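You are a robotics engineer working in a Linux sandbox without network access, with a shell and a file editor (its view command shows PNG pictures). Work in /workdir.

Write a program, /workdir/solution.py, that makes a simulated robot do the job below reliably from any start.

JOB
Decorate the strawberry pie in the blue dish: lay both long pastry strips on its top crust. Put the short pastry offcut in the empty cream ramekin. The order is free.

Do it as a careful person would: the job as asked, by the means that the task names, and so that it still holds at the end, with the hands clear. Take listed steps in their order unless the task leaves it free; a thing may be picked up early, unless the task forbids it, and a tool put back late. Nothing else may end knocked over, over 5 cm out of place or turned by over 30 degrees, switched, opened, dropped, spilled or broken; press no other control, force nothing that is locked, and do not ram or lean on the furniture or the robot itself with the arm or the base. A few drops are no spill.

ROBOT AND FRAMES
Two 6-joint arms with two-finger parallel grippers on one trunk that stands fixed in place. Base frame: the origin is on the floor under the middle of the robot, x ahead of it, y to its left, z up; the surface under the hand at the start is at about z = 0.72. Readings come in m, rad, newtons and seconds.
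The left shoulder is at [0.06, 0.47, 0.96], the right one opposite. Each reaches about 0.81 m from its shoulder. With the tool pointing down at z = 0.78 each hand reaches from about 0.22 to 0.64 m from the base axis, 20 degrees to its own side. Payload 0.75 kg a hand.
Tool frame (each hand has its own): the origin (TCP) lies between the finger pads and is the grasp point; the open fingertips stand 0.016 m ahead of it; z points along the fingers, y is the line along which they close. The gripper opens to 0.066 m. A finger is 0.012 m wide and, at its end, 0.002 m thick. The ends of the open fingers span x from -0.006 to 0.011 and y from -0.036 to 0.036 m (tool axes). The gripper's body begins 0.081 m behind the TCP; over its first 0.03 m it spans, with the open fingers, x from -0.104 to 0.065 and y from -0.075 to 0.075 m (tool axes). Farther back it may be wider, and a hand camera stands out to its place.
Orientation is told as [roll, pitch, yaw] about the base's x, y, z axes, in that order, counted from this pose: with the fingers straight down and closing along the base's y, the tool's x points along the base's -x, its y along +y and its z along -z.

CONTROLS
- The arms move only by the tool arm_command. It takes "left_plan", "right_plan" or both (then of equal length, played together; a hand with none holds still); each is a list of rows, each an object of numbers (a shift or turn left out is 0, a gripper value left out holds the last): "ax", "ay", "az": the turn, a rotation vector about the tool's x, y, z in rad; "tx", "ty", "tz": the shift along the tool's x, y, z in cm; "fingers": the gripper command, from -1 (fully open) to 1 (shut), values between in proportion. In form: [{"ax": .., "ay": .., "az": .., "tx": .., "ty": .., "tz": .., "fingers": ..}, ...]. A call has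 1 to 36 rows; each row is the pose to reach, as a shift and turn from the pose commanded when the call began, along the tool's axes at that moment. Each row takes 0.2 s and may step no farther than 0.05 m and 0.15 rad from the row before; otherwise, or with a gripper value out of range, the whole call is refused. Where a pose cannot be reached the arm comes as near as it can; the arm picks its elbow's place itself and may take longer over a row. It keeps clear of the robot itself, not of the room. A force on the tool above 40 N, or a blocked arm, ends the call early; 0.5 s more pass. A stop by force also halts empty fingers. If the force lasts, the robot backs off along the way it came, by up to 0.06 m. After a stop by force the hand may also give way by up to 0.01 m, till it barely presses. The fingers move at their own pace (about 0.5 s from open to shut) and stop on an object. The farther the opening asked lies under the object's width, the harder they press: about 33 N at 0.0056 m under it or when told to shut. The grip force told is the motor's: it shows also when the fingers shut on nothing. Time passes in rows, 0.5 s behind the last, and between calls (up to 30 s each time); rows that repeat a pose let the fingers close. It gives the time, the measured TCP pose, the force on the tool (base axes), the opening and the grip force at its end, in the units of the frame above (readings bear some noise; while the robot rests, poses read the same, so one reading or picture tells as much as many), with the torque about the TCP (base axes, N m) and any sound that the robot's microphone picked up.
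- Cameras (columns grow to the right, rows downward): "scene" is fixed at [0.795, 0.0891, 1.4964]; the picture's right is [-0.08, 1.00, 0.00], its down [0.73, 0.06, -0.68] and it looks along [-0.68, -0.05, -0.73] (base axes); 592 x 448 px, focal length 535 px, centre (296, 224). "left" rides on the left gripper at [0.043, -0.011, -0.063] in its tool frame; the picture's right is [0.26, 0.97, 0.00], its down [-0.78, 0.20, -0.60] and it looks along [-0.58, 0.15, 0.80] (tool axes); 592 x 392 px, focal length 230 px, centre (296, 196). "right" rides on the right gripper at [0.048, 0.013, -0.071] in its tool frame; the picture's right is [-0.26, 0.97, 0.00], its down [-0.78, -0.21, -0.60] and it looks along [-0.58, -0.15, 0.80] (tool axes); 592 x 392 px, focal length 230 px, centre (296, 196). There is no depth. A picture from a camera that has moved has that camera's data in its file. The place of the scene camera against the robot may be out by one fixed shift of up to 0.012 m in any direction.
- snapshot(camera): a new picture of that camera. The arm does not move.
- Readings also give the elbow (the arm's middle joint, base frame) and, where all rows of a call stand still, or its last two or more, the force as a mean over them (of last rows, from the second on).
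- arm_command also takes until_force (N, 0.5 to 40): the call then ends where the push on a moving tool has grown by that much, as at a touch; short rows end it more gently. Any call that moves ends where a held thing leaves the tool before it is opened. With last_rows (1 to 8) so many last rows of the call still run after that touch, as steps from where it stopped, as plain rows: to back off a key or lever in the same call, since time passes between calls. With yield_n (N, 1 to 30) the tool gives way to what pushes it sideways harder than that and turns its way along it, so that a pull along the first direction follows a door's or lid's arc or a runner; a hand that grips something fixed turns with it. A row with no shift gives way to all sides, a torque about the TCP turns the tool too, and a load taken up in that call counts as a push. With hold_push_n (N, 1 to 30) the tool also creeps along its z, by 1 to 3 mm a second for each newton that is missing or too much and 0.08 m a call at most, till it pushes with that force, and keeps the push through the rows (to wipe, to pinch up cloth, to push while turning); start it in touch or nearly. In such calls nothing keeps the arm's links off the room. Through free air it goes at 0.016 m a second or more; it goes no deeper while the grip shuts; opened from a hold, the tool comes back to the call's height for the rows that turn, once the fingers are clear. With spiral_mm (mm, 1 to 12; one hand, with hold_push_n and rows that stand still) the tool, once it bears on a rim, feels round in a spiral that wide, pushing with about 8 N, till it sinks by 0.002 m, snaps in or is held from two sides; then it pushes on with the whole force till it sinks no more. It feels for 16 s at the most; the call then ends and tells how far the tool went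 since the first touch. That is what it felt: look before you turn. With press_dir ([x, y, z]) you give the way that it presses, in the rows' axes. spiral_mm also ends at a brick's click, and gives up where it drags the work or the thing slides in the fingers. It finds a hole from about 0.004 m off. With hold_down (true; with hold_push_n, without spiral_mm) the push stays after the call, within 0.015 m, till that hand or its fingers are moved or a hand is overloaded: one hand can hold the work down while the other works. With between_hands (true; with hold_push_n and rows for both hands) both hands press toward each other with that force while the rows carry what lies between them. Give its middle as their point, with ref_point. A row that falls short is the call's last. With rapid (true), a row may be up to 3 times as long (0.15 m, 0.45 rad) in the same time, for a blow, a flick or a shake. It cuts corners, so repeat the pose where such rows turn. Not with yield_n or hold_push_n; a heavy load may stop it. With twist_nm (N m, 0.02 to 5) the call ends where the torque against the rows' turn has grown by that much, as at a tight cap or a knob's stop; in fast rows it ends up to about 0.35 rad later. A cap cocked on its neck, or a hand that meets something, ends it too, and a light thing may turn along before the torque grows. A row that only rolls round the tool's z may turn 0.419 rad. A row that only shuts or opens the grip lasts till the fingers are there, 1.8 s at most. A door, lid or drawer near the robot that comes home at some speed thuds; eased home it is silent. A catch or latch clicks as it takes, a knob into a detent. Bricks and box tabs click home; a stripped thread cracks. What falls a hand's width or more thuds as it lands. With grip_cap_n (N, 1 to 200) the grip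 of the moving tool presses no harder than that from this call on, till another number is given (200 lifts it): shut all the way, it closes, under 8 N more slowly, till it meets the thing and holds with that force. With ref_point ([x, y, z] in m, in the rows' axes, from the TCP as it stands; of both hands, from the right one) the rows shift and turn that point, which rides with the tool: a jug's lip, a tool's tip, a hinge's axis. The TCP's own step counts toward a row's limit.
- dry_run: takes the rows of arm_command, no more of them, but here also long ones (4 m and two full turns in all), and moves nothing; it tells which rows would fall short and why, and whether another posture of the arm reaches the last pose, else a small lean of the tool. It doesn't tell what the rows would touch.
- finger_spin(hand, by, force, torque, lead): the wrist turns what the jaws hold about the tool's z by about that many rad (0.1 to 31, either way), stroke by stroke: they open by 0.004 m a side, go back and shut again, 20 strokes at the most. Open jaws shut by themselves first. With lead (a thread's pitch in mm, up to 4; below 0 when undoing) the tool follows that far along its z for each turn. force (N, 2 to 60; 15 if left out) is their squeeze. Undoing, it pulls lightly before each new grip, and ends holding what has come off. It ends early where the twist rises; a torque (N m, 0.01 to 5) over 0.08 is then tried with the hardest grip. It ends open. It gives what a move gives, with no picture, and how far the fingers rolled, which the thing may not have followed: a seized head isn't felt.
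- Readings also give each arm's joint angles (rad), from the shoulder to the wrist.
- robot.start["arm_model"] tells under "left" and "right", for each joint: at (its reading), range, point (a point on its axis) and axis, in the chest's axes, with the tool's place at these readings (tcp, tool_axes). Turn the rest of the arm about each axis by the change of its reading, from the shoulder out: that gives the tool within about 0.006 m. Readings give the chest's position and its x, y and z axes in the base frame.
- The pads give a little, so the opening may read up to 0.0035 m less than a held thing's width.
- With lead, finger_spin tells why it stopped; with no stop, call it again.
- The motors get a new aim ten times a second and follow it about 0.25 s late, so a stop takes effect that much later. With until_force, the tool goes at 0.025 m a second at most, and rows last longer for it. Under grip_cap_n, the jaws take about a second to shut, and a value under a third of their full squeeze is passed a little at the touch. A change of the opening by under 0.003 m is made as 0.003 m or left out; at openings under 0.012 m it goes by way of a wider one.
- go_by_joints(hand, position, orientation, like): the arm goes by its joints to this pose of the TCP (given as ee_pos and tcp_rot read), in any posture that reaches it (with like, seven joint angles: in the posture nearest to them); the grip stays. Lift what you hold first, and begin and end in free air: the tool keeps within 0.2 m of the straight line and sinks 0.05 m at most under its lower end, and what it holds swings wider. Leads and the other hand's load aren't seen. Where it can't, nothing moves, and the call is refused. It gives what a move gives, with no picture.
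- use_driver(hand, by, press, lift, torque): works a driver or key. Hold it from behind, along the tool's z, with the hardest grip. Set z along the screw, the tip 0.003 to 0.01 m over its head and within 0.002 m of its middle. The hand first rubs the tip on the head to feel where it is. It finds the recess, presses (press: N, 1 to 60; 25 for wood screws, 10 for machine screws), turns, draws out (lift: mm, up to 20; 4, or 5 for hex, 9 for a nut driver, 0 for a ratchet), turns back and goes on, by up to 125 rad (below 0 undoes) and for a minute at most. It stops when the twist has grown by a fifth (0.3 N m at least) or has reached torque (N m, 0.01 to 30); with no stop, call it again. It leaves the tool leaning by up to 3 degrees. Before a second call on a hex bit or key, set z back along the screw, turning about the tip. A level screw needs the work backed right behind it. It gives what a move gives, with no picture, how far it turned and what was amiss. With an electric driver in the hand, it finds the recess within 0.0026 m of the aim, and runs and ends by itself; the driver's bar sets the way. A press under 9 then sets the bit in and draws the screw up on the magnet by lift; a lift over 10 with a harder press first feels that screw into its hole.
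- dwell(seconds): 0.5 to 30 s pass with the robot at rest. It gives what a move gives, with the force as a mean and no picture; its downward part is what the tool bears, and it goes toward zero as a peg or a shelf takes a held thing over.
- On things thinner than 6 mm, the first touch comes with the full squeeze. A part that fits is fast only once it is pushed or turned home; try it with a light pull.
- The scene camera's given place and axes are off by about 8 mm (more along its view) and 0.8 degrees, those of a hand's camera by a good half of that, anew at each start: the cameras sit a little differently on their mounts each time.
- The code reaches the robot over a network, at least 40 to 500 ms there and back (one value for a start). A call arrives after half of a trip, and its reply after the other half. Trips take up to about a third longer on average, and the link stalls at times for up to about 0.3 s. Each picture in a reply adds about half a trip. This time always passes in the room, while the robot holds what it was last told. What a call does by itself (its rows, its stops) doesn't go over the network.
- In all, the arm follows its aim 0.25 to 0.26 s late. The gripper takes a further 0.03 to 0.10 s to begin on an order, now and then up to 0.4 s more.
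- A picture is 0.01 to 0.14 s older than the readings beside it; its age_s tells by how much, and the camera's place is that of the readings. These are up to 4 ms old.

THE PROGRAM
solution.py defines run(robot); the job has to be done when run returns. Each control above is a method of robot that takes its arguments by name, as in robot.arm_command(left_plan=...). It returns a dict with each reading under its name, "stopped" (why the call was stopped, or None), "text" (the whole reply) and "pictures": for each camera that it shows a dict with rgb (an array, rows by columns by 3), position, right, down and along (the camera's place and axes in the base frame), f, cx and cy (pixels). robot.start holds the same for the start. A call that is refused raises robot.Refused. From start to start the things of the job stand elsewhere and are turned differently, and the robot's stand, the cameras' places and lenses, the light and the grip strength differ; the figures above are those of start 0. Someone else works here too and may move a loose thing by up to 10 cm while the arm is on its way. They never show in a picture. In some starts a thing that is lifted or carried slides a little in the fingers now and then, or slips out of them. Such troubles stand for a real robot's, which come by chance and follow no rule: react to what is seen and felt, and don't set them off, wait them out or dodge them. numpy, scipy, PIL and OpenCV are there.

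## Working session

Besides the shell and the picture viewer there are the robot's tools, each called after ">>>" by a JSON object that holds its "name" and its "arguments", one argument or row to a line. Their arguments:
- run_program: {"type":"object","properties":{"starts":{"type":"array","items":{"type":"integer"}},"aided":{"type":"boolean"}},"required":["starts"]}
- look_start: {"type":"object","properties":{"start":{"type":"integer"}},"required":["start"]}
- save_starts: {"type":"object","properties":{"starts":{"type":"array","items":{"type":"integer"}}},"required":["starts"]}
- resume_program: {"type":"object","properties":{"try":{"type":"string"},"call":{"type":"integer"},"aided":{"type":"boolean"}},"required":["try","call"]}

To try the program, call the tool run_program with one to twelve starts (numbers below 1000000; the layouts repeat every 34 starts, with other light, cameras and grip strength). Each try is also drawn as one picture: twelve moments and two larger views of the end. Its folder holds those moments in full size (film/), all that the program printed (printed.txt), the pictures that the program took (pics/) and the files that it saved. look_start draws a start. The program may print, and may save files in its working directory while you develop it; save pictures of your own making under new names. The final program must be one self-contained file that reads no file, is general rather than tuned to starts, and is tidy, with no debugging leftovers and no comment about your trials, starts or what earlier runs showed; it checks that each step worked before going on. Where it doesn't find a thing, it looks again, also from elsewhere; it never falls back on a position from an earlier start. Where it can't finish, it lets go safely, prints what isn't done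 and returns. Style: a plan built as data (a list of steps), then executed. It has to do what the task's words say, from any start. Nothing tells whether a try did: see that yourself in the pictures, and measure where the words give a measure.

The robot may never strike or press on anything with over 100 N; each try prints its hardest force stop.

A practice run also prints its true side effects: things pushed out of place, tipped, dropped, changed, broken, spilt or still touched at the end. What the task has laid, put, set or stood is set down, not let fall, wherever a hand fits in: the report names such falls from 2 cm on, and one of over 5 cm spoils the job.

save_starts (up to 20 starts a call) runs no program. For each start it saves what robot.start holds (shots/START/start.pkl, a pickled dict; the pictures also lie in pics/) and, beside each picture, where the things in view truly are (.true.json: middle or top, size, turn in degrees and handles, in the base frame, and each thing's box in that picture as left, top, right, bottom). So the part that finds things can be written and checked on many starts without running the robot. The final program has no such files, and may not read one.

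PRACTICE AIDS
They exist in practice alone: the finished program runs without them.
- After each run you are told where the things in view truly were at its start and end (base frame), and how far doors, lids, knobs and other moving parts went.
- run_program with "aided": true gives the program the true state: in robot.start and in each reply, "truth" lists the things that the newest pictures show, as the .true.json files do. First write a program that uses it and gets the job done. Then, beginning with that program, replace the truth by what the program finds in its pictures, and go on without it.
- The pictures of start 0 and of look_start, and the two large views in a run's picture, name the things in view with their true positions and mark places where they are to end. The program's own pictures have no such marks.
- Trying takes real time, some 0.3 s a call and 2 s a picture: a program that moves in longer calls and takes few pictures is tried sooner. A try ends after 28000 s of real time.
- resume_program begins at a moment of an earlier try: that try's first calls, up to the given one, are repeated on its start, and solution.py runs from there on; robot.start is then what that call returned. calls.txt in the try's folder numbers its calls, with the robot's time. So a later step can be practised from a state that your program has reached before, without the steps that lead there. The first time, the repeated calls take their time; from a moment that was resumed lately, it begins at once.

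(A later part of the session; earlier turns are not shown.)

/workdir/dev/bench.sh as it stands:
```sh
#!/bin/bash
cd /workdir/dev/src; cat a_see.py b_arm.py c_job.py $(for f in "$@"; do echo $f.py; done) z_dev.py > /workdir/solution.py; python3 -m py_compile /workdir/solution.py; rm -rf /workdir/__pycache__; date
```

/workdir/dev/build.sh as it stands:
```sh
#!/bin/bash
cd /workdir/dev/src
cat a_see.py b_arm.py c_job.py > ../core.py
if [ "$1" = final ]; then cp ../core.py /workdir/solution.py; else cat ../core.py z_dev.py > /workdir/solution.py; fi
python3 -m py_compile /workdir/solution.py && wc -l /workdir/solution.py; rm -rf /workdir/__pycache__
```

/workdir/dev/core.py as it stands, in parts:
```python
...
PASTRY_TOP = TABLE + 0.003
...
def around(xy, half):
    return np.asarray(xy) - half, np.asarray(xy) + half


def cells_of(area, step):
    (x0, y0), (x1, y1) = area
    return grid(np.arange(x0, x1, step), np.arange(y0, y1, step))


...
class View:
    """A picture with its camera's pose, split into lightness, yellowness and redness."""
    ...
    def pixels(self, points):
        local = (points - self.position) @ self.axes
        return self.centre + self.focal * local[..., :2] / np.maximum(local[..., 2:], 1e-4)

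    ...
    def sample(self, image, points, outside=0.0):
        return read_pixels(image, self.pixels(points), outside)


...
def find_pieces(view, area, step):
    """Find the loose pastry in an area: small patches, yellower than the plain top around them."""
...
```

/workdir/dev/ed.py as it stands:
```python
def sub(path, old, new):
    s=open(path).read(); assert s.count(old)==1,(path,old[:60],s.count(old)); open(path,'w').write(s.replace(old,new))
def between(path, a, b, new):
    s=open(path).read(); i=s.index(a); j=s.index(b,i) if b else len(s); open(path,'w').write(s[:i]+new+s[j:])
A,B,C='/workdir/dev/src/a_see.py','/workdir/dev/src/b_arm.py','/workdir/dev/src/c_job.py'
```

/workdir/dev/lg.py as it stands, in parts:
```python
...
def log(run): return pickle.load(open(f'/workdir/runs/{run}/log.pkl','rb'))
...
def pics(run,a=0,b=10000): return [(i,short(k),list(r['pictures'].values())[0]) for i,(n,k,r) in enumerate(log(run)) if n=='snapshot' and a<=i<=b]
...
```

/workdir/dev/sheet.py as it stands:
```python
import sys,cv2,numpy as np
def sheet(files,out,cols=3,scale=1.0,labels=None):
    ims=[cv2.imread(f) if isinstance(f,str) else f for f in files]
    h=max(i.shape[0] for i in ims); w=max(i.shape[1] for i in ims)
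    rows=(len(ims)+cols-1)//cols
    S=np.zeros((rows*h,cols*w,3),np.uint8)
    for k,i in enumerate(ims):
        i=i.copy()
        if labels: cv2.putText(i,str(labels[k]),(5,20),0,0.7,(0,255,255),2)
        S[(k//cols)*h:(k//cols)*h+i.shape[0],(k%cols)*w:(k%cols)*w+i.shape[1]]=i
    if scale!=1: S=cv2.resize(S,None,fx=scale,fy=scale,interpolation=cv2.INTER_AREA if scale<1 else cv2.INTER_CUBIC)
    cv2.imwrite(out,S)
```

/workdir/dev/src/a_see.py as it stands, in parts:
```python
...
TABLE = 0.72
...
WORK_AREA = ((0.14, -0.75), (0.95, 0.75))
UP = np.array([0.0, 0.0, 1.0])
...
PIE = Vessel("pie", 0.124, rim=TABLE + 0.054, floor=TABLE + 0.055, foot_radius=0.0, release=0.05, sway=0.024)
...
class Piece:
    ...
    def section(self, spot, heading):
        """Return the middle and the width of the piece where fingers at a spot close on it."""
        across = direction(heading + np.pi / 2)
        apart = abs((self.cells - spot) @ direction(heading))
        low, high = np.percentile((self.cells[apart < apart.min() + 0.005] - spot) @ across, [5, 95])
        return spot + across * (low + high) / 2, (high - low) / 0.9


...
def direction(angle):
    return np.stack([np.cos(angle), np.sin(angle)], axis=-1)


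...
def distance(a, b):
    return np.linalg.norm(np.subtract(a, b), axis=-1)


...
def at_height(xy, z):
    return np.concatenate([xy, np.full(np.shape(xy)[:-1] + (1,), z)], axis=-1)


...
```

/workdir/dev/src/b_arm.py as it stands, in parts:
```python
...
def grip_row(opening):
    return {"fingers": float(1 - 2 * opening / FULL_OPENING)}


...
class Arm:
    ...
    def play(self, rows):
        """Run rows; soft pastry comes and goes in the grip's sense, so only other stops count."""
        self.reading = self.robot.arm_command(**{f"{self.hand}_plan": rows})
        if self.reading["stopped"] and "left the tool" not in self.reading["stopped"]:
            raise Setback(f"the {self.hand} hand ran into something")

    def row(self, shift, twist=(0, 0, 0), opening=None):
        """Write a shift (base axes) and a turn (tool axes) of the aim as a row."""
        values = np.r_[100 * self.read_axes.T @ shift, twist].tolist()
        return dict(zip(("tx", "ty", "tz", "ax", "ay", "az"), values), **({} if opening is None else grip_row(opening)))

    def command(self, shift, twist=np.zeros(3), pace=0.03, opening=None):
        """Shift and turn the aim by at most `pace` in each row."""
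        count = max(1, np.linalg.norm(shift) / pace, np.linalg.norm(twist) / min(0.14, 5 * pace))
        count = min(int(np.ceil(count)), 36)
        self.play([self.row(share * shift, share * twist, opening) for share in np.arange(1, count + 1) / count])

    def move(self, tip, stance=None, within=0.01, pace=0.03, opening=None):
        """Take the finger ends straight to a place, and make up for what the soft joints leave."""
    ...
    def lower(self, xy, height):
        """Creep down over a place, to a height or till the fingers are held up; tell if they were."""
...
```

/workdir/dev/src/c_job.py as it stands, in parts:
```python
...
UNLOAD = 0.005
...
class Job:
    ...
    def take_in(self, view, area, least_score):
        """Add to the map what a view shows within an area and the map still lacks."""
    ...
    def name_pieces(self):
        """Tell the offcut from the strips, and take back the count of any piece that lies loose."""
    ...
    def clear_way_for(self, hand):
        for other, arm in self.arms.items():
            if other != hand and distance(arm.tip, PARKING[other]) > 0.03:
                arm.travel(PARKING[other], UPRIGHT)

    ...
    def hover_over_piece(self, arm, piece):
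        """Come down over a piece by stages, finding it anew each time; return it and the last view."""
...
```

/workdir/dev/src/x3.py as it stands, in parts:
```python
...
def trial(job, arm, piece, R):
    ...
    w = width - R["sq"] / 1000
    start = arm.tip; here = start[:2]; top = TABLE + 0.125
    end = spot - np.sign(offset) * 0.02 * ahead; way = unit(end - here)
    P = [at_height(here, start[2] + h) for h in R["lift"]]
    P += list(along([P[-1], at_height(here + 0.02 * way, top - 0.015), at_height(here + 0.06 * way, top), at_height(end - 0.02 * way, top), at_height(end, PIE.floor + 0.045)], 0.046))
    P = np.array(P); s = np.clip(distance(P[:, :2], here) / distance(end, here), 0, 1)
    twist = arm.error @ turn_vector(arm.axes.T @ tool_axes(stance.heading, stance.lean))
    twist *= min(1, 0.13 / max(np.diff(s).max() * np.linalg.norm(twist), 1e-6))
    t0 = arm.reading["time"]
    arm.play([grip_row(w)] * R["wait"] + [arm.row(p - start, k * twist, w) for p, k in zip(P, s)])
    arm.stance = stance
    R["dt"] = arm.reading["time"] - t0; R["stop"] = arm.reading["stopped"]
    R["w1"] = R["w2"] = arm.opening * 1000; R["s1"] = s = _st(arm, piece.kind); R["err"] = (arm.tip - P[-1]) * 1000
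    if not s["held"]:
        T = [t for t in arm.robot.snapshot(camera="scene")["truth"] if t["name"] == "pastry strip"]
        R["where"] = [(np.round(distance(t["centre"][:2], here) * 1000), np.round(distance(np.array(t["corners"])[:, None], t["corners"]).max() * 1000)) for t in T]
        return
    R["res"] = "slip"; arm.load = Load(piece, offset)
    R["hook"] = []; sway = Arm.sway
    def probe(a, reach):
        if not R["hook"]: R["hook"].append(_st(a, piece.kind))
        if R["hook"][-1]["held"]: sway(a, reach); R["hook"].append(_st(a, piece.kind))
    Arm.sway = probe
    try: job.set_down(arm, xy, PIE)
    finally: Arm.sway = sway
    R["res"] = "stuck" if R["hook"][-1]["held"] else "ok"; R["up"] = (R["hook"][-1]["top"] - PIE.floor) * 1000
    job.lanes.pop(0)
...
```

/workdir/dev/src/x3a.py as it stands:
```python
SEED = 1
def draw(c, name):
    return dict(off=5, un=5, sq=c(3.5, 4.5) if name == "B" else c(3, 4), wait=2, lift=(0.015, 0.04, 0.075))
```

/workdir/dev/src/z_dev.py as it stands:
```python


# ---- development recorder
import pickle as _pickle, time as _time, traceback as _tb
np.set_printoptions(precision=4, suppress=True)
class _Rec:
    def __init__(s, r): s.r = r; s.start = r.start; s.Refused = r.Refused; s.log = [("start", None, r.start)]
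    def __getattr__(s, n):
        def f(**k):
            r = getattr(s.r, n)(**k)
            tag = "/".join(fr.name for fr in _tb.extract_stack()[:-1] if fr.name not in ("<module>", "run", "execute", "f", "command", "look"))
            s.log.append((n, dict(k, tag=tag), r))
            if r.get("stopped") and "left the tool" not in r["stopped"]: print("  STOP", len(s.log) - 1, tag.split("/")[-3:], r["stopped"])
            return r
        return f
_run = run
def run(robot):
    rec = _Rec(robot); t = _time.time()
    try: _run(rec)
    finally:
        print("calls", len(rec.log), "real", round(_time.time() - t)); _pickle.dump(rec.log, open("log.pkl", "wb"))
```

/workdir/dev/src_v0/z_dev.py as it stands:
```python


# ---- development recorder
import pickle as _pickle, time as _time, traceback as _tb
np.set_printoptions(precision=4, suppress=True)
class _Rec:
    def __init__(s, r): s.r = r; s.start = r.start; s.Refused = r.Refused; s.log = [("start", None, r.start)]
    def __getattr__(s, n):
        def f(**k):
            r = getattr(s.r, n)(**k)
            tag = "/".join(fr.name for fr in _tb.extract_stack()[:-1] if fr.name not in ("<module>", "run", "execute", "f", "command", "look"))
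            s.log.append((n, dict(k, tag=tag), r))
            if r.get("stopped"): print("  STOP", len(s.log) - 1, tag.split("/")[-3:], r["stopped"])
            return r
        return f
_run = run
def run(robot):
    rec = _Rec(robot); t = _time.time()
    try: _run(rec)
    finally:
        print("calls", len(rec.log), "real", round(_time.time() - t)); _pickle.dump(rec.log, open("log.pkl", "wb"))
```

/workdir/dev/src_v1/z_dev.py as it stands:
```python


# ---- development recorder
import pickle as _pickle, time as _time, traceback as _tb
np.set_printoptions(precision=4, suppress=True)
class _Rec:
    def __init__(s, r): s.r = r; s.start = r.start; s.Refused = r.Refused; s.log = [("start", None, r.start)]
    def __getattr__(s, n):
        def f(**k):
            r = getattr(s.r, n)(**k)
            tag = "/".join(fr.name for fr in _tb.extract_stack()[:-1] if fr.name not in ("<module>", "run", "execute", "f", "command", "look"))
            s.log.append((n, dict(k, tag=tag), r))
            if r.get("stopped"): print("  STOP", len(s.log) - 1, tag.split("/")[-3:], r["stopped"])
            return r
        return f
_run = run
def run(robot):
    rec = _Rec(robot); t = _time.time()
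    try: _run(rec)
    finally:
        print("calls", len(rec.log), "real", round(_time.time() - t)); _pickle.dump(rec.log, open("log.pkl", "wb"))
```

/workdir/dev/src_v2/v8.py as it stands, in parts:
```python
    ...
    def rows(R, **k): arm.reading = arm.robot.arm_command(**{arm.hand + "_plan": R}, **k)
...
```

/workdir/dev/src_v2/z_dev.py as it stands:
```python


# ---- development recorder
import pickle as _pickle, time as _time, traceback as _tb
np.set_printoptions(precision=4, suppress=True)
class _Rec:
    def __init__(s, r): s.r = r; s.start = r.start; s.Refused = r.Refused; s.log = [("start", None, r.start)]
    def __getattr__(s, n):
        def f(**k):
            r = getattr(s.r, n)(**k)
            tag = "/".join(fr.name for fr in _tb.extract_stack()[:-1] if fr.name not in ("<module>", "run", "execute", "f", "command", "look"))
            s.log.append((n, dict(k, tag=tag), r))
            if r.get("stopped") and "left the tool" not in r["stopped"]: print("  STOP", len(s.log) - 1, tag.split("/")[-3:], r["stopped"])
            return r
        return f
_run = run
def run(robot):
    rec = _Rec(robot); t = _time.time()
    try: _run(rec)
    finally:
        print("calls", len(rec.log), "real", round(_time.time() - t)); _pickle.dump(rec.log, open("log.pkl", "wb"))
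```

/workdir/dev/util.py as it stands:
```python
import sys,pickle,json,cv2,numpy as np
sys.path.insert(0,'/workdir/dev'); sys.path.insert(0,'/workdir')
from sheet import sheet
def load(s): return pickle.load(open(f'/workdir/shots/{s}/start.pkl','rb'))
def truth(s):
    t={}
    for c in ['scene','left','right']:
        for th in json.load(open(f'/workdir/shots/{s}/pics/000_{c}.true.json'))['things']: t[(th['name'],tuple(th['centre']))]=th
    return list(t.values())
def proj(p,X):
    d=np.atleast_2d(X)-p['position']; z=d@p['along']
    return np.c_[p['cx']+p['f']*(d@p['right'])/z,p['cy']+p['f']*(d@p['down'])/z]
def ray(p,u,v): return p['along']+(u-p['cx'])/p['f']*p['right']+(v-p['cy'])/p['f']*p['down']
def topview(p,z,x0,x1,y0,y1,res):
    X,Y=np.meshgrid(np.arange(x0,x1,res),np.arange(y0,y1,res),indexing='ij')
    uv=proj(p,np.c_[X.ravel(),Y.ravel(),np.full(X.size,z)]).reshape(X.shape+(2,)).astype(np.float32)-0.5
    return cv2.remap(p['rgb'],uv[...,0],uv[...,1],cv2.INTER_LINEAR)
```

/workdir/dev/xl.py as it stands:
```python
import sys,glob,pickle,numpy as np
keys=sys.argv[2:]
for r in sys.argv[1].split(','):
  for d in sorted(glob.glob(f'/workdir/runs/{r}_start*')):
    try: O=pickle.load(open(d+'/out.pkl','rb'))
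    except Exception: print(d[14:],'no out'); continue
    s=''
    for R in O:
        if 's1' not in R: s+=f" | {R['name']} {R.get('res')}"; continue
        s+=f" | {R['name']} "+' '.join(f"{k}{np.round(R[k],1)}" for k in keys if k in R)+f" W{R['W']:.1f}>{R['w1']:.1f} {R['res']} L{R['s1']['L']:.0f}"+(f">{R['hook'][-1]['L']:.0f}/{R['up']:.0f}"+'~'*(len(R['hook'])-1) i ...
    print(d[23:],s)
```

>>> {"name": "resume_program", "arguments": {
  "try": "036_start48",
  "call": 19,
  "aided": true
}}

```text
start 48: the program ran to its end; ended at 61 s after 101 calls; force stops 0; side effects: strip is still touched; picture: runs/041_start48/film.png
truly, at the start (base frame, m): pastry offcut middle [0.379, -0.07, 0.722]; ramekin middle [0.341, -0.19, 0.743], turned 71.0 degrees; pastry strip middle [0.349, 0.028, 0.722]; strawberry pie middle [0.372, 0.337, 0.753]; pastry strip middle [0.449, 0.035, 0.722]; pie dish middle [0.372, 0.334, 0.751], turned 0.0 degrees; baking sheet middle [0.39, 0.33, 0.729], turned 0.0 degrees
truly, at the end (base frame, m): pastry offcut middle [0.379, -0.07, 0.722]; ramekin middle [0.341, -0.19, 0.743], turned 71.0 degrees; pastry strip middle [0.349, 0.027, 0.723]; strawberry pie middle [0.372, 0.337, 0.753]; pastry strip middle [0.449, 0.035, 0.722]; baking sheet middle [0.39, 0.33, 0.729], turned 0.0 degrees; pie dish middle [0.372, 0.334, 0.751], turned 0.0 degrees
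0 go([G(10, tz=0.01)]) 1.7s 12.2 film 26 26 32 43 36 8 9 7 5 5 9 8 7 end 1.9s 9.2
18 go([G(10, tz=0.01)]) 1.0s 9.9 film 9 6 10 8 6 5 8 5 9 4 4 5 12 end 1.9s 9.6
36 go([G(10, tz=0.01)]) 1.3s 9.9 film 11 5 4 4 13 4 5 13 4 4 6 5 8 end 2.0s 10.2
-18 go([G(10, tz=0.01)]) 1.0s 10.2 film 5 4 6 5 5 7 11 11 5 9 7 6 5 end 1.9s 9.9
calls 102 real 97
```

```bash
cd /workdir && python3 - <<'E'
import sys; sys.path.insert(0,'dev')
from lg import *
import glob,collections
H=collections.defaultdict(list)
for d in sorted(glob.glob('runs/0[123]*_start*')):
    if int(d[5:8])>34: continue
    try: L=log(d[5:])
    except Exception: continue
    base=[L[i][2]['time']-L[i-1][2]['time']-0.7 for i,(n,k,r) in enumerate(L) if n=='arm_command' and 'tag' in k and len(k.get('left_plan') or k.get('right_plan'))==1 and 'time' in L[i-1][2]]
    if len(base)<5: continue
    lat=np.median(base)
    for i,(n,k,r) in enumerate(L):
        if n!='arm_command' or 'time' not in L[i-1][2] or L[i-1][0]!='arm_command' or 'grip_cap_n' in k: continue
        h='left' if 'left_plan' in k else 'right'; rows=k[h+'_plan']
        if all(set(x)=={'fingers'} for x in rows) and all(x==rows[0] for x in rows):
            w=(1-rows[0]['fingers'])*33; w0=L[i-1][2][h+'_gripper_width']*1000
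            e=r['time']-L[i-1][2]['time']-0.5-0.2*len(rows)-lat
            if w<w0-5 and w<16 and e<2.2 and r[h+'_ee_pos'][2]<0.745: H[int(d.split('start')[1])].append((w,e,r[h+'_gripper_width']*1000-w))
for k in sorted(H): print(k,' '.join('%.0f:%.1f'%(w,a)+('(%+.1f)'%b if abs(b)>1.3 else '') for w,a,b in sorted(H[k])))
E
```

```text
0 5:0.4 5:0.6 11:0.0 12:0.1 14:0.9
1 3:0.3(-1.9) 6:0.5 10:0.2 10:0.1 11:0.5 11:0.2 11:0.2 12:0.1 14:0.0
2 5:1.1 9:0.6 12:0.4 12:0.8 12:1.0 13:1.0
3 5:0.2 5:1.2 5:2.0 8:0.2 10:0.2 13:0.2 13:0.2
5 5:0.2 5:0.6
7 5:0.6(-1.6) 9:0.2 11:0.0 11:0.6 11:0.2 12:0.4 14:0.1
9 5:1.9 10:0.2 11:0.5 11:0.2 13:0.3 15:0.4(-1.5)
11 5:1.2 8:0.6 10:0.7 11:0.9(+4.8) 13:0.4 13:0.6
20 5:0.2 14:0.2 14:0.2 14:0.2
21 5:0.4 5:1.0
23 4:0.2 4:0.6 5:0.6 5:1.1 10:0.6 10:0.2 11:0.2 12:0.2
24 5:0.7 5:0.4(-1.3) 8:0.5 10:0.4 10:0.4 12:0.1
34 7:0.2 9:0.6 13:0.2 13:0.2
35 5:-0.0 7:0.7 9:0.6 10:-0.0
37 10:0.2
39 9:0.6 10:0.0
41 7:0.2 9:0.2 12:0.5(-1.4)
43 7:0.2 7:0.2 10:0.2 12:0.9 13:0.8
45 6:0.4 8:0.1 12:0.2
48 7:0.6 12:0.7
49 10:0.2 11:0.4 14:-0.0
50 9:0.4 11:0.5(+3.0) 11:0.9 13:0.2 14:0.2
53 11:0.3 11:0.1(+2.3) 13:0.0(-2.4) 14:0.0(+1.3)
54 10:0.7 10:0.2 10:0.2
55 7:1.0
56 10:1.1(+2.5) 11:0.9
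57 7:0.5 11:0.2 14:0.2
```

```bash
cd /workdir && python3 - <<'E'
import sys; sys.path.insert(0,'dev')
from ed import *
X='dev/src/x3.py'
between(X,'    t0 = arm.reading["time"]\n','    R["w1"] = R["w2"]','''    t0 = arm.reading["time"]; arm.play([grip_row(w)]); R["tc"] = arm.reading["time"] - t0; R["ws"] = [arm.opening * 1000 - w * 1000]
    for _ in range(R["wait"]): arm.play([{}]); R["ws"].append(arm.opening * 1000 - w * 1000)
    R["stop"] = 0; k0 = 0; s0 = 0
    while True:
        arm.play([arm.row(p - start, (k - s0) * twist) for p, k in zip(P[k0:], s[k0:])])
        if not arm.reading["stopped"]: break
        R["stop"] += 1; start = arm.tip; k0 = min(distance(P, start).argmin(), len(P) - 1); s0 = s[k0]
        if distance(P[k0], start) > 0.049: break
    arm.stance = stance
''')
sub(X,'R["res"] = "stuck" if R["hook"][-1]["held"] else "ok"; R["up"] = (R["hook"][-1]["top"] - PIE.floor) * 1000','R["up"] = (R["hook"][-1]["top"] - PIE.floor) * 1000; R["res"] = "stuck" if R["hook"][-1]["held"] else "ok" if R["up"] > 0 else "drop"')
sub('dev/src/x3a.py','wait=2','wait=2')
E
dev/bench.sh x3 x3a
```

```text
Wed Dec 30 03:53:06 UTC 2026
```

>>> {"name": "run_program", "arguments": {
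  "starts": [2,9,11,39,48,55,56,58],
  "aided": true
}}

```text
start 2: the program ran to its end; ended at 108 s after 72 calls; force stops 0; side effects: strip is still touched; picture: runs/042_start2/film.png
truly, at the start (base frame, m): pastry offcut middle [0.379, -0.07, 0.722]; ramekin middle [0.354, -0.291, 0.743], turned -179.0 degrees; pastry strip middle [0.349, 0.028, 0.722]; strawberry pie middle [0.372, 0.337, 0.753]; pastry strip middle [0.449, 0.035, 0.722]; pie dish middle [0.372, 0.334, 0.751], turned 0.0 degrees; baking sheet middle [0.39, 0.33, 0.729], turned 0.0 degrees
truly, at the end (base frame, m): pastry offcut middle [0.379, -0.07, 0.722]; ramekin middle [0.354, -0.291, 0.743], turned -179.0 degrees; pastry strip middle [0.392, 0.333, 0.782]; strawberry pie middle [0.372, 0.337, 0.753]; pastry strip middle [0.29, 0.29, 0.783]; pie dish middle [0.372, 0.334, 0.751], turned 0.0 degrees; baking sheet middle [0.39, 0.33, 0.729], turned 0.0 degrees; dough ball middle [0.555, -0.668, 0.753]
calls 73 real 278

start 9: the program ran to its end; ended at 71 s after 58 calls; force stops 0; side effects: none; picture: runs/042_start9/film.png
truly, at the start (base frame, m): pastry offcut middle [0.379, -0.07, 0.722]; ramekin middle [0.275, -0.206, 0.743], turned -97.0 degrees; pastry strip middle [0.349, 0.028, 0.722]; strawberry pie middle [0.372, 0.337, 0.753]; pastry strip middle [0.449, 0.035, 0.722]; pie dish middle [0.372, 0.334, 0.751], turned 0.0 degrees; baking sheet middle [0.39, 0.33, 0.729], turned 0.0 degrees
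truly, at the end (base frame, m): pastry offcut middle [0.379, -0.07, 0.722]; ramekin middle [0.275, -0.206, 0.743], turned -97.0 degrees; pastry strip middle [0.347, 0.031, 0.722]; strawberry pie middle [0.372, 0.337, 0.753]; pastry strip middle [0.429, 0.345, 0.778]; pie dish middle [0.372, 0.334, 0.751], turned 0.0 degrees; baking sheet middle [0.39, 0.33, 0.729], turned 0.0 degrees
calls 59 real 159

start 11: the program ran to its end; ended at 85 s after 77 calls; force stops 0; side effects: strip is still touched; picture: runs/042_start11/film.png
truly, at the start (base frame, m): pastry offcut middle [0.379, -0.07, 0.722]; ramekin middle [0.256, -0.147, 0.743], turned -174.0 degrees; pastry strip middle [0.349, 0.028, 0.722]; strawberry pie middle [0.372, 0.337, 0.753]; pastry strip middle [0.449, 0.035, 0.722]; pie dish middle [0.372, 0.334, 0.751], turned 0.0 degrees; baking sheet middle [0.39, 0.33, 0.729], turned 0.0 degrees
truly, at the end (base frame, m): pastry offcut middle [0.379, -0.07, 0.722]; ramekin middle [0.256, -0.147, 0.743], turned -174.0 degrees; pastry strip middle [0.393, 0.338, 0.783]; strawberry pie middle [0.372, 0.337, 0.753]; pastry strip middle [0.29, 0.287, 0.78]; pie dish middle [0.372, 0.334, 0.751], turned 0.0 degrees; baking sheet middle [0.39, 0.33, 0.729], turned 0.0 degrees
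calls 78 real 255

start 39: the program ran to its end; ended at 55 s after 57 calls; force stops 0; side effects: none; picture: runs/042_start39/film.png
truly, at the start (base frame, m): pastry offcut middle [0.379, -0.02, 0.722]; ramekin middle [0.329, -0.122, 0.743], turned -89.0 degrees; pastry strip middle [0.349, 0.078, 0.722]; strawberry pie middle [0.372, 0.387, 0.753]; pastry strip middle [0.449, 0.085, 0.722]; pie dish middle [0.372, 0.384, 0.751], turned 0.0 degrees; baking sheet middle [0.39, 0.38, 0.729], turned 0.0 degrees
truly, at the end (base frame, m): pastry offcut middle [0.379, -0.02, 0.722]; ramekin middle [0.329, -0.122, 0.743], turned -89.0 degrees; pastry strip middle [0.347, 0.081, 0.722]; strawberry pie middle [0.372, 0.387, 0.753]; pastry strip middle [0.418, 0.399, 0.778]; pie dish middle [0.372, 0.384, 0.751], turned 0.0 degrees; baking sheet middle [0.39, 0.38, 0.729], turned 0.0 degrees; dough ball middle [0.555, -0.618, 0.753]; pastry board middle [0.55, -0.62, 0.728], turned -88.0 degrees
calls 58 real 108

start 48: the program ran to its end; ended at 71 s after 69 calls; force stops 0; side effects: none; picture: runs/042_start48/film.png
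truly, at the start (base frame, m): pastry offcut middle [0.379, -0.07, 0.722]; ramekin middle [0.341, -0.19, 0.743], turned 71.0 degrees; pastry strip middle [0.349, 0.028, 0.722]; strawberry pie middle [0.372, 0.337, 0.753]; pastry strip middle [0.449, 0.035, 0.722]; pie dish middle [0.372, 0.334, 0.751], turned 0.0 degrees; baking sheet middle [0.39, 0.33, 0.729], turned 0.0 degrees
truly, at the end (base frame, m): pastry offcut middle [0.379, -0.07, 0.722]; ramekin middle [0.341, -0.19, 0.743], turned 71.0 degrees; pastry strip middle [0.377, 0.345, 0.782]; strawberry pie middle [0.372, 0.337, 0.753]; pastry strip middle [0.324, 0.315, 0.778]; pie dish middle [0.372, 0.334, 0.751], turned 0.0 degrees; baking sheet middle [0.39, 0.33, 0.729], turned 0.0 degrees
calls 70 real 169

start 55: the program ran to its end; ended at 72 s after 66 calls; force stops 0; side effects: none; picture: runs/042_start55/film.png
truly, at the start (base frame, m): pastry offcut middle [0.379, -0.07, 0.722]; ramekin middle [0.352, -0.236, 0.743], turned -68.0 degrees; pastry strip middle [0.349, 0.028, 0.722]; strawberry pie middle [0.372, 0.337, 0.753]; pastry strip middle [0.449, 0.035, 0.722]; pie dish middle [0.372, 0.334, 0.751], turned 0.0 degrees; baking sheet middle [0.39, 0.33, 0.729], turned 0.0 degrees
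truly, at the end (base frame, m): pastry offcut middle [0.379, -0.07, 0.722]; ramekin middle [0.352, -0.236, 0.743], turned -68.0 degrees; pastry strip middle [0.395, 0.331, 0.781]; strawberry pie middle [0.372, 0.337, 0.753]; pastry strip middle [0.363, 0.308, 0.779]; pie dish middle [0.372, 0.334, 0.751], turned 0.0 degrees; baking sheet middle [0.39, 0.33, 0.729], turned 0.0 degrees
calls 67 real 206

start 56: the program ran to its end; ended at 62 s after 55 calls; force stops 0; side effects: none; picture: runs/042_start56/film.png
truly, at the start (base frame, m): pastry offcut middle [0.379, 0.03, 0.722]; ramekin middle [0.345, -0.177, 0.743], turned 41.0 degrees; pastry strip middle [0.349, 0.128, 0.722]; strawberry pie middle [0.372, 0.437, 0.753]; pastry strip middle [0.449, 0.135, 0.722]; pie dish middle [0.372, 0.434, 0.751], turned 0.0 degrees; baking sheet middle [0.39, 0.43, 0.729], turned 0.0 degrees
truly, at the end (base frame, m): pastry offcut middle [0.379, 0.03, 0.722]; ramekin middle [0.345, -0.177, 0.743], turned 41.0 degrees; pastry strip middle [0.346, 0.131, 0.722]; strawberry pie middle [0.372, 0.437, 0.753]; pastry strip middle [0.383, 0.445, 0.779]; pie dish middle [0.372, 0.434, 0.751], turned 0.0 degrees; baking sheet middle [0.39, 0.43, 0.729], turned 0.0 degrees; dough ball middle [0.555, -0.568, 0.753]; pastry board middle [0.55, -0.57, 0.728], turned -88.0 degrees
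calls 56 real 115

start 58: the program ran to its end; ended at 67 s after 67 calls; force stops 0; side effects: none; picture: runs/042_start58/film.png
truly, at the start (base frame, m): pastry offcut middle [0.379, -0.07, 0.722]; ramekin middle [0.256, -0.161, 0.743], turned -23.0 degrees; pastry strip middle [0.349, 0.028, 0.722]; strawberry pie middle [0.372, 0.337, 0.753]; pastry strip middle [0.449, 0.035, 0.722]; pie dish middle [0.372, 0.334, 0.751], turned 0.0 degrees; baking sheet middle [0.39, 0.33, 0.729], turned 0.0 degrees
truly, at the end (base frame, m): pastry offcut middle [0.379, -0.07, 0.722]; ramekin middle [0.256, -0.161, 0.743], turned -23.0 degrees; pastry strip middle [0.408, 0.342, 0.782]; strawberry pie middle [0.372, 0.337, 0.753]; pastry strip middle [0.366, 0.321, 0.78]; pie dish middle [0.372, 0.334, 0.751], turned 0.0 degrees; baking sheet middle [0.39, 0.33, 0.729], turned 0.0 degrees
calls 68 real 175
```

```bash
cd /workdir && python3 dev/xl.py 042 tc ws
```

```text
11  | A tc1.0 ws[-1.8  0.   0. ] W12.9>9.6 ok L28>43/16 | B tc1.0 ws[-0.3 -0.3 -0.3] W16.0>11.9 ok L52>71/56~~
2  | A tc6.0 ws[0.2 0.6 0.6] W14.0>11.2 ok L38>52/13 | B tc5.9 ws[0.3 0.3 0.3] W16.5>13.3 ok L50>57/44~
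39  | A tc1.8 ws[-0.7 -0.7 -0.7] W13.3>9.0 miss L68 at5/75 98/68 | B tc1.0 ws[-0.  -0.  -0.3] W16.3>12.8 ok L50>57/9
48  | A tc5.5 ws[0.1 0.1 0.1] W13.1>10.2 ok L40>58/17 | B tc1.0 ws[-0.3 -0.3 -0.3] W16.0>11.2 ok L52>56/10
55  | A tc5.7 ws[0.5 0.5 0.5] W13.7>10.7 ok L42>58/13 | B tc1.3 ws[-1.6 -1.6 -1.6] W17.1>11.0 ok L53>55/11
56  | A tc1.4 ws[0. 0. 0.] W13.5>9.9 miss L74 at6/74 100/68 | B tc1.1 ws[-0.3 -0.3 -0.3] W16.7>12.9 ok L50>59/8
58  | A tc1.4 ws[ 2.7 -0.4 -0.4] W13.5>10.1 ok L39>56/16 | B tc0.9 ws[0.4 0.4 0.4] W17.0>13.0 ok L51>54/12 LEFT
9  | A tc1.8 ws[1.2 1.  1. ] W13.8>10.9 miss L73 at8/73 95/68 | B tc5.6 ws[0.2 0.2 0.2] W17.2>13.2 ok L49>57/8~
```

```bash
cd /workdir && python3 - <<'E'
import sys; sys.path.insert(0,'dev')
from lg import *
import glob,collections
shown=0; C=collections.Counter()
for d in sorted(glob.glob('runs/0[34]*_start*')):
    if int(d[5:8])<33: continue
    try: L=log(d[5:])
    except Exception: continue
    for i,(n,k,r) in enumerate(L):
        if n!='arm_command' or L[i-1][0]!='arm_command' or 'grip_cap_n' in k: continue
        rows=k.get('left_plan') or k.get('right_plan')
        e=r['time']-L[i-1][2]['time']-0.5-0.2*len(rows)
        if e>4:
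            C[k['tag'].split('/')[-2], 'grip' if 'fingers' in rows[0] else '']+=1
            if shown<2 and d[5:8]=='042':
                shown+=1; print(d,i,round(e,1),{a:b for a,b in r.items() if not a.startswith(('right','chest','text','truth','left_joint'))}); print([l for l in r['text'].split('\n') if not l.startswith(('left','right','chest'))])
print(C)
E
```

```text
runs/042_start2 20 5.3 {'stopped': None, 'time': 31.4, 'left_ee_pos': [0.3483, 0.018, 0.735], 'left_tcp_rot': [0.074, 0.009, -1.553], 'left_wrist_force': [1.3, -1.0, 7.2], 'left_mean force': [0.97, -2.05, 6.79], 'left_ft_torque': [0.14, 0.23, 0.07], 'left_gripper_width': 0.0112, 'left_grasp_force': 0.8, 'left_elbow': [0.202, 0.234, 1.0931], "left joints allow a turn about the tool's z of": [2.443, -3.491], 'pictures': {}}
['time: 31.4']
runs/042_start2 54 5.2 {'stopped': None, 'time': 79.3, 'left_ee_pos': [0.4482, 0.0215, 0.7345], 'left_tcp_rot': [0.056, 0.033, -1.728], 'left_wrist_force': [6.4, -8.6, 3.3], 'left_mean force': [7.22, -9.61, 3.05], 'left_ft_torque': [0.28, 0.19, 0.02], 'left_gripper_width': 0.0133, 'left_grasp_force': 0.0, 'left_elbow': [0.2519, 0.239, 1.0161], "left joints allow a turn about the tool's z of": [2.094, -3.84], 'pictures': {}}
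['time: 79.3']
Counter({('trial', 'grip'): 10})
```

```bash
cd /workdir && cat > dev/src/w12.py <<'E'


def run(robot):
    job = Job(robot); job.take_in(job.scene, WORK_AREA, 0.45); job.name_pieces(); arm = job.arms["left"]; job.clear_way_for("left")
    G = lambda w, **k: dict(grip_row(w / 1000), **k)
    def go(rows, **k):
        t = arm.reading["time"]; arm.reading = robot.arm_command(left_plan=rows, **k); return arm.reading["time"] - t
    rng = np.random.default_rng(int(abs(robot.start["left_wrist_force"][0]) * 1e5)); out = []
    for name, piece in zip("AB", sorted([p for p in job.loose if p.kind == "strip"], key=lambda p: p.xy[0])):
        piece, view = job.hover_over_piece(arm, piece); ahead = direction(arm.stance.heading)
        for d, style in zip((-0.022, -0.003, 0.012, 0.026), rng.permutation(list(STYLES))):
            spot, W = piece.section(piece.xy + d * ahead, arm.stance.heading); W *= 1000; w = W - 3.5
            arm.move(at_height(spot, TABLE + 0.014), within=0.004); arm.lower(spot, TABLE - 0.012); arm.command(UNLOAD * UP)
            lat = go([{}]) - 0.7
            t = eval(STYLES[style], dict(G=G, go=go, W=W, w=w)) - lat; e = arm.opening * 1000 - w; go([{}])
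            print(f"## {style} {name} {t:.1f}s {e:+.1f} {arm.opening*1000-w:+.1f}")
            go([G(26)], grip_cap_n=200); arm.command(0.025 * UP)
E
cat > dev/src/m.py <<'E'
STYLES = dict(near="(go([G(W+1.5)]), go([G(w)]))[1]", cap20="go([G(w)], grip_cap_n=20)", cap2="go([G(w)], grip_cap_n=2)", ramp="go([G(W+1.5)]) * 0 + go([G(W-1.6), G(w-1.2)])")
E
dev/bench.sh w12 m
```

```text
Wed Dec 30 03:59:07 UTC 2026
```

>>> {"name": "run_program", "arguments": {
  "starts": [9,39,56],
  "aided": true
}}

```text
start 9: the program ran to its end; ended at 135 s after 136 calls; force stops 0; side effects: none; picture: runs/043_start9/film.png
truly, at the start (base frame, m): pastry offcut middle [0.379, -0.07, 0.722]; ramekin middle [0.275, -0.206, 0.743], turned -97.0 degrees; pastry strip middle [0.349, 0.028, 0.722]; strawberry pie middle [0.372, 0.337, 0.753]; pastry strip middle [0.449, 0.035, 0.722]; pie dish middle [0.372, 0.334, 0.751], turned 0.0 degrees; baking sheet middle [0.39, 0.33, 0.729], turned 0.0 degrees
truly, at the end (base frame, m): pastry offcut middle [0.379, -0.07, 0.722]; ramekin middle [0.275, -0.206, 0.743], turned -97.0 degrees; pastry strip middle [0.35, 0.028, 0.722]; strawberry pie middle [0.372, 0.337, 0.753]; pastry strip middle [0.467, 0.024, 0.722]; baking sheet middle [0.39, 0.33, 0.729], turned 0.0 degrees; pie dish middle [0.372, 0.334, 0.751], turned 0.0 degrees; glass measuring jug middle [0.8, -0.05, 0.779], turned -90.0 degrees; spatula middle [0.803, -0.234, 0.827], turned -164.0 degrees
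## cap2 A 1.7s -0.7 -0.7
## ramp A 1.6s -1.4 -1.4
## near A 0.9s -0.2 -0.2
## cap20 A 0.9s -1.1 -1.1
## cap20 B 1.4s -1.2 -1.5
## cap2 B 5.5s +10.3 +10.3
## near B 5.4s +0.1 +0.1
## ramp B 0.8s -1.3 -1.3
calls 137 real 170

start 39: the program ran to its end; ended at 120 s after 132 calls; force stops 0; side effects: none; picture: runs/043_start39/film.png
truly, at the start (base frame, m): pastry offcut middle [0.379, -0.02, 0.722]; ramekin middle [0.329, -0.122, 0.743], turned -89.0 degrees; pastry strip middle [0.349, 0.078, 0.722]; strawberry pie middle [0.372, 0.387, 0.753]; pastry strip middle [0.449, 0.085, 0.722]; pie dish middle [0.372, 0.384, 0.751], turned 0.0 degrees; baking sheet middle [0.39, 0.38, 0.729], turned 0.0 degrees
truly, at the end (base frame, m): pastry offcut middle [0.379, -0.02, 0.722]; ramekin middle [0.329, -0.122, 0.743], turned -89.0 degrees; pastry strip middle [0.348, 0.077, 0.723]; strawberry pie middle [0.372, 0.387, 0.753]; pastry strip middle [0.45, 0.085, 0.722]; baking sheet middle [0.39, 0.38, 0.729], turned 0.0 degrees; pie dish middle [0.372, 0.384, 0.751], turned 0.0 degrees; glass measuring jug middle [0.8, 0.0, 0.779], turned -90.0 degrees; dough ball middle [0.555, -0.618, 0.753]; spatula middle [0.803, -0.184, 0.827], turned -164.0 degrees; pastry board middle [0.55, -0.62, 0.728], turned -88.0 degrees
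## cap2 A 1.4s -0.3 -0.3
## ramp A 0.9s -1.8 -0.9
## near A 1.4s +0.4 +0.4
## cap20 A 1.6s -0.9 -0.9
## ramp B 0.9s -2.4 -1.5
## near B 0.7s +0.3 +0.3
## cap2 B 5.6s +11.0 +11.0
## cap20 B 2.0s +0.7 +0.7
calls 133 real 155

start 56: the program ran to its end; ended at 151 s after 142 calls; force stops 0; side effects: none; picture: runs/043_start56/film.png
truly, at the start (base frame, m): pastry offcut middle [0.379, 0.03, 0.722]; ramekin middle [0.345, -0.177, 0.743], turned 41.0 degrees; pastry strip middle [0.349, 0.128, 0.722]; strawberry pie middle [0.372, 0.437, 0.753]; pastry strip middle [0.449, 0.135, 0.722]; pie dish middle [0.372, 0.434, 0.751], turned 0.0 degrees; baking sheet middle [0.39, 0.43, 0.729], turned 0.0 degrees
truly, at the end (base frame, m): ramekin middle [0.345, -0.177, 0.743], turned 41.0 degrees; pastry strip middle [0.348, 0.127, 0.722]; strawberry pie middle [0.372, 0.437, 0.753]; pastry strip middle [0.449, 0.134, 0.722]; baking sheet middle [0.39, 0.43, 0.729], turned 0.0 degrees; pie dish middle [0.372, 0.434, 0.751], turned 0.0 degrees; glass measuring jug middle [0.8, 0.05, 0.779], turned -90.0 degrees; dough ball middle [0.555, -0.568, 0.753]; pastry board middle [0.55, -0.57, 0.728], turned -88.0 degrees
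## near A 0.9s -0.0 -0.0
## cap2 A 1.7s +0.8 +0.8
## ramp A 0.9s -1.3 -1.3
## cap20 A 1.1s -0.7 -0.7
## cap2 B 5.5s +14.5 +14.5
## near B 0.7s -0.2 -0.2
## cap20 B 1.9s +0.9 +1.2
## ramp B 5.7s -0.6 -1.0
calls 143 real 180
```

```bash
cd /workdir && ls runs/042_start48 runs/042_start48/film; python3 - <<'E'
import sys; sys.path.insert(0,'dev')
from lg import *
ims=[]
for s in (48,55,58,2):
    P=pics(f'042_start{s}'); P=[p for p in P if p[1].endswith('_st')]
    ims+= [P[1][2]['rgb'][20:260,150:450,::-1],P[-1][2]['rgb'][20:260,150:450,::-1]]
sheet(ims,'/workdir/dev/view/a.png',4,1.3,[str(i) for i in range(8)])
E
```

```text
runs/042_start48:
calls.txt
film
film.png
log.pkl
out.pkl
pics
printed.txt
solution.py

runs/042_start48/film:
00_0s.png
01_7s.png
02_12s.png
03_23s.png
04_29s.png
05_35s.png
06_40s.png
07_46s.png
08_52s.png
09_65s.png
10_70s.png
11_71s.png
```

View /workdir/dev/view/a.png

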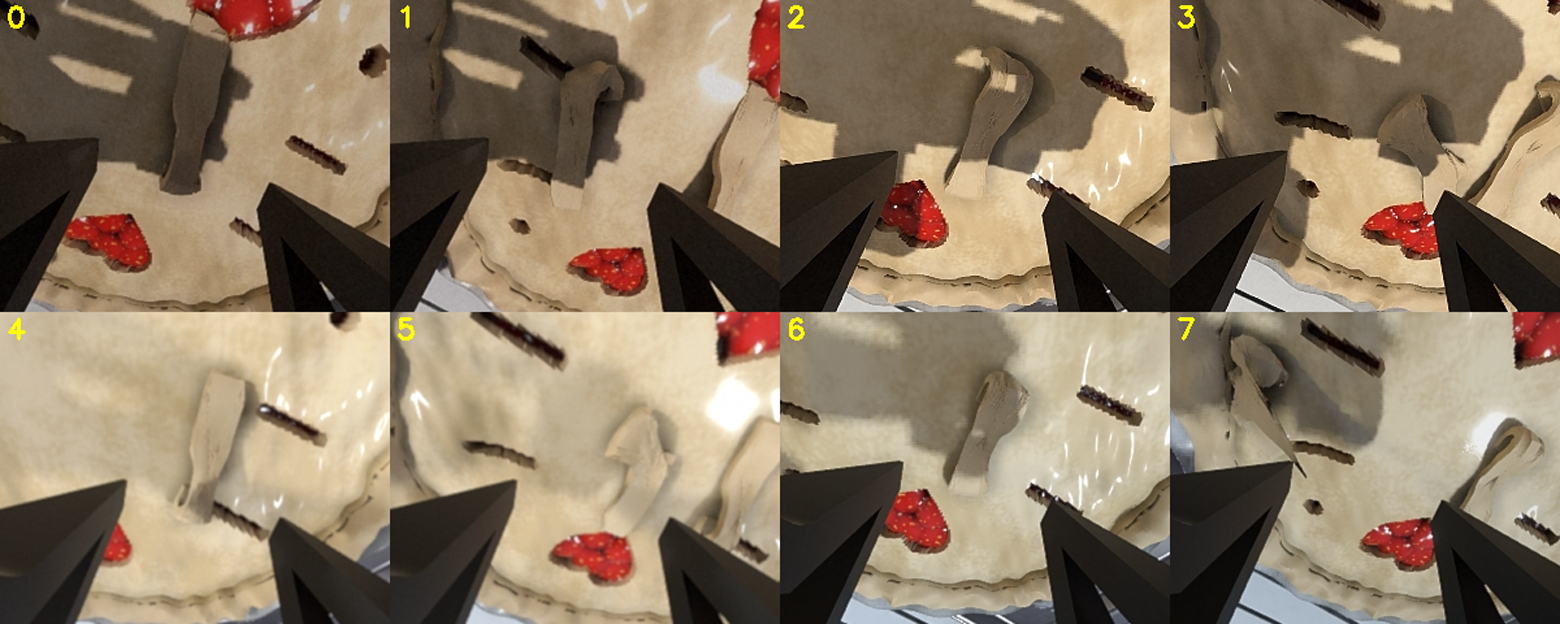

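```bash
cd /workdir && dev/build.sh >/dev/null; cat dev/t_plan.py; python3 - <<'E'
import sys; sys.path.insert(0,'dev')
from lg import *
from core import *
L=log('035_start43')
job=Job(type('R',(),dict(start=L[0][2]))()); job.take_in(job.scene, WORK_AREA, 0.45); print([(p.xy,p.area*1e6) for p in job.loose])
v=View(L[22][2]['pictures']['left']); print(L[21][2]['left_ee_pos'])
for p in find_pieces(v,around([0.44,0.03],0.2),0.0007): print(p.xy,p.area*1e6,p.clear)
E
```

```text
import sys,time; sys.path.insert(0,'dev')
from util import *
from core import *
np.set_printoptions(precision=3,suppress=True,linewidth=170)
class Rb: pass
import glob
starts=[int(a) for a in sys.argv[2:]] or sorted(int(p.split('/')[1]) for p in glob.glob('shots/*/start.pkl'))
for s in starts:
    r=Rb(); r.start=load(s); t0=time.time(); j=Job(r); j.take_in(j.scene,WORK_AREA,0.45); n=len(j.loose); j.name_pieces(); T=truth(s)
    bad=[p.kind+str(p.xy) for p in j.loose if min(distance(t['centre'][:2],p.xy) for t in T if t['name']=='pastry '+p.kind)>0.03]
    out=f'{s:2d} {j.map_is_complete()} {n} {bad or ""}'
    if sys.argv[1]=='see':
        if bad or n!=3 or len(j.vessels)!=2: print(out)
        continue
    for st in j.plan():
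        if st.action in('pick_up','draw'): k=gripping_stance(st.hand,st.piece,j.vessels)
        elif st.action=='lay_in_goal':
            g=GOALS[st.piece.kind]; k=best_stance(st.hand,at_height(j.vessels[g],g.floor),j.vessels)
        else: k=j.laying_stance(st.hand,st.piece); out+=f' @{st.piece.xy}{np.degrees(st.piece.angle):.0f}'
        out+=f' |{st.action[:1]}{st.hand[0].upper()} {np.degrees(k.heading):.0f} {np.degrees(k.lean):.0f} c{k.strain:.1f}'
    print(out,'%.1fs'%(time.time()-t0))
print(len(starts))
[(array([0.3432, 0.0247]), np.float64(1116.0)), (array([ 0.3716, -0.0739]), np.float64(447.75)), (array([0.4419, 0.0251]), np.float64(1129.5))]
[0.4458, 0.0355, 0.8512]
[0.3277 0.035 ] 1307.81 False
```

```bash
cd /workdir && cat > dev/t_dbg.py <<'E'
import sys; sys.path.insert(0,'/workdir/dev')
from lg import *
from util import load
import core, inspect
from core import *
def show(view, area, step):
    cells = cells_of(area, step); points = at_height(cells, PASTRY_TOP)
    light, yellow, red = (view.sample(image, points) for image in (view.light, view.yellow, view.red))
    seen = light > 0.16; usual = np.median(yellow[seen])
    coded = np.clip(np.where(seen, yellow - usual, 0) * 400 + 128, 0, 255).astype(np.uint8)
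    ground = usual + (cv2.medianBlur(coded, int(0.05 / step) | 1).astype(float) - 128) / 400
    ex = yellow - ground
    px=view.pixels(points).astype(np.float32); im=cv2.remap(view.rgb,px[...,0],px[...,1],cv2.INTER_LINEAR)[...,::-1].copy()
    m=np.zeros_like(im); m[seen]=60; m[seen&(ex>0.09)]=(0,160,160); m[seen&(ex>0.115)]=(0,255,255); m[seen&(ex>0.09)&(red>0.35)]=(0,0,255)
    for p in find_pieces(view,area,step):
        ij=((p.cells-area[0])/step).round().astype(int); m[ij[:,0],ij[:,1]]=(0,255,0) if p.clear else (255,100,0)
    return [cv2.resize(x,(380,380),interpolation=cv2.INTER_NEAREST) for x in (im,m)]
if __name__=='__main__':
    ims=[]
    L=log('035_start43'); ims+=show(View(L[22][2]['pictures']['left']),around([0.4,0.03],0.14),0.0007)
    for s in (119,149): ims+=show(View(load(s)['pictures']['scene']),around([0.39,0.04],0.2),0.0015)
    ims+=show(View(log('033_start46')[0][2]['pictures']['scene']),around([0.39,0.04],0.2),0.0015)
    sheet(ims,'/workdir/dev/view/a.png',4,1,['']*8)
E
python3 dev/t_dbg.py
```

```text
(no output)
```

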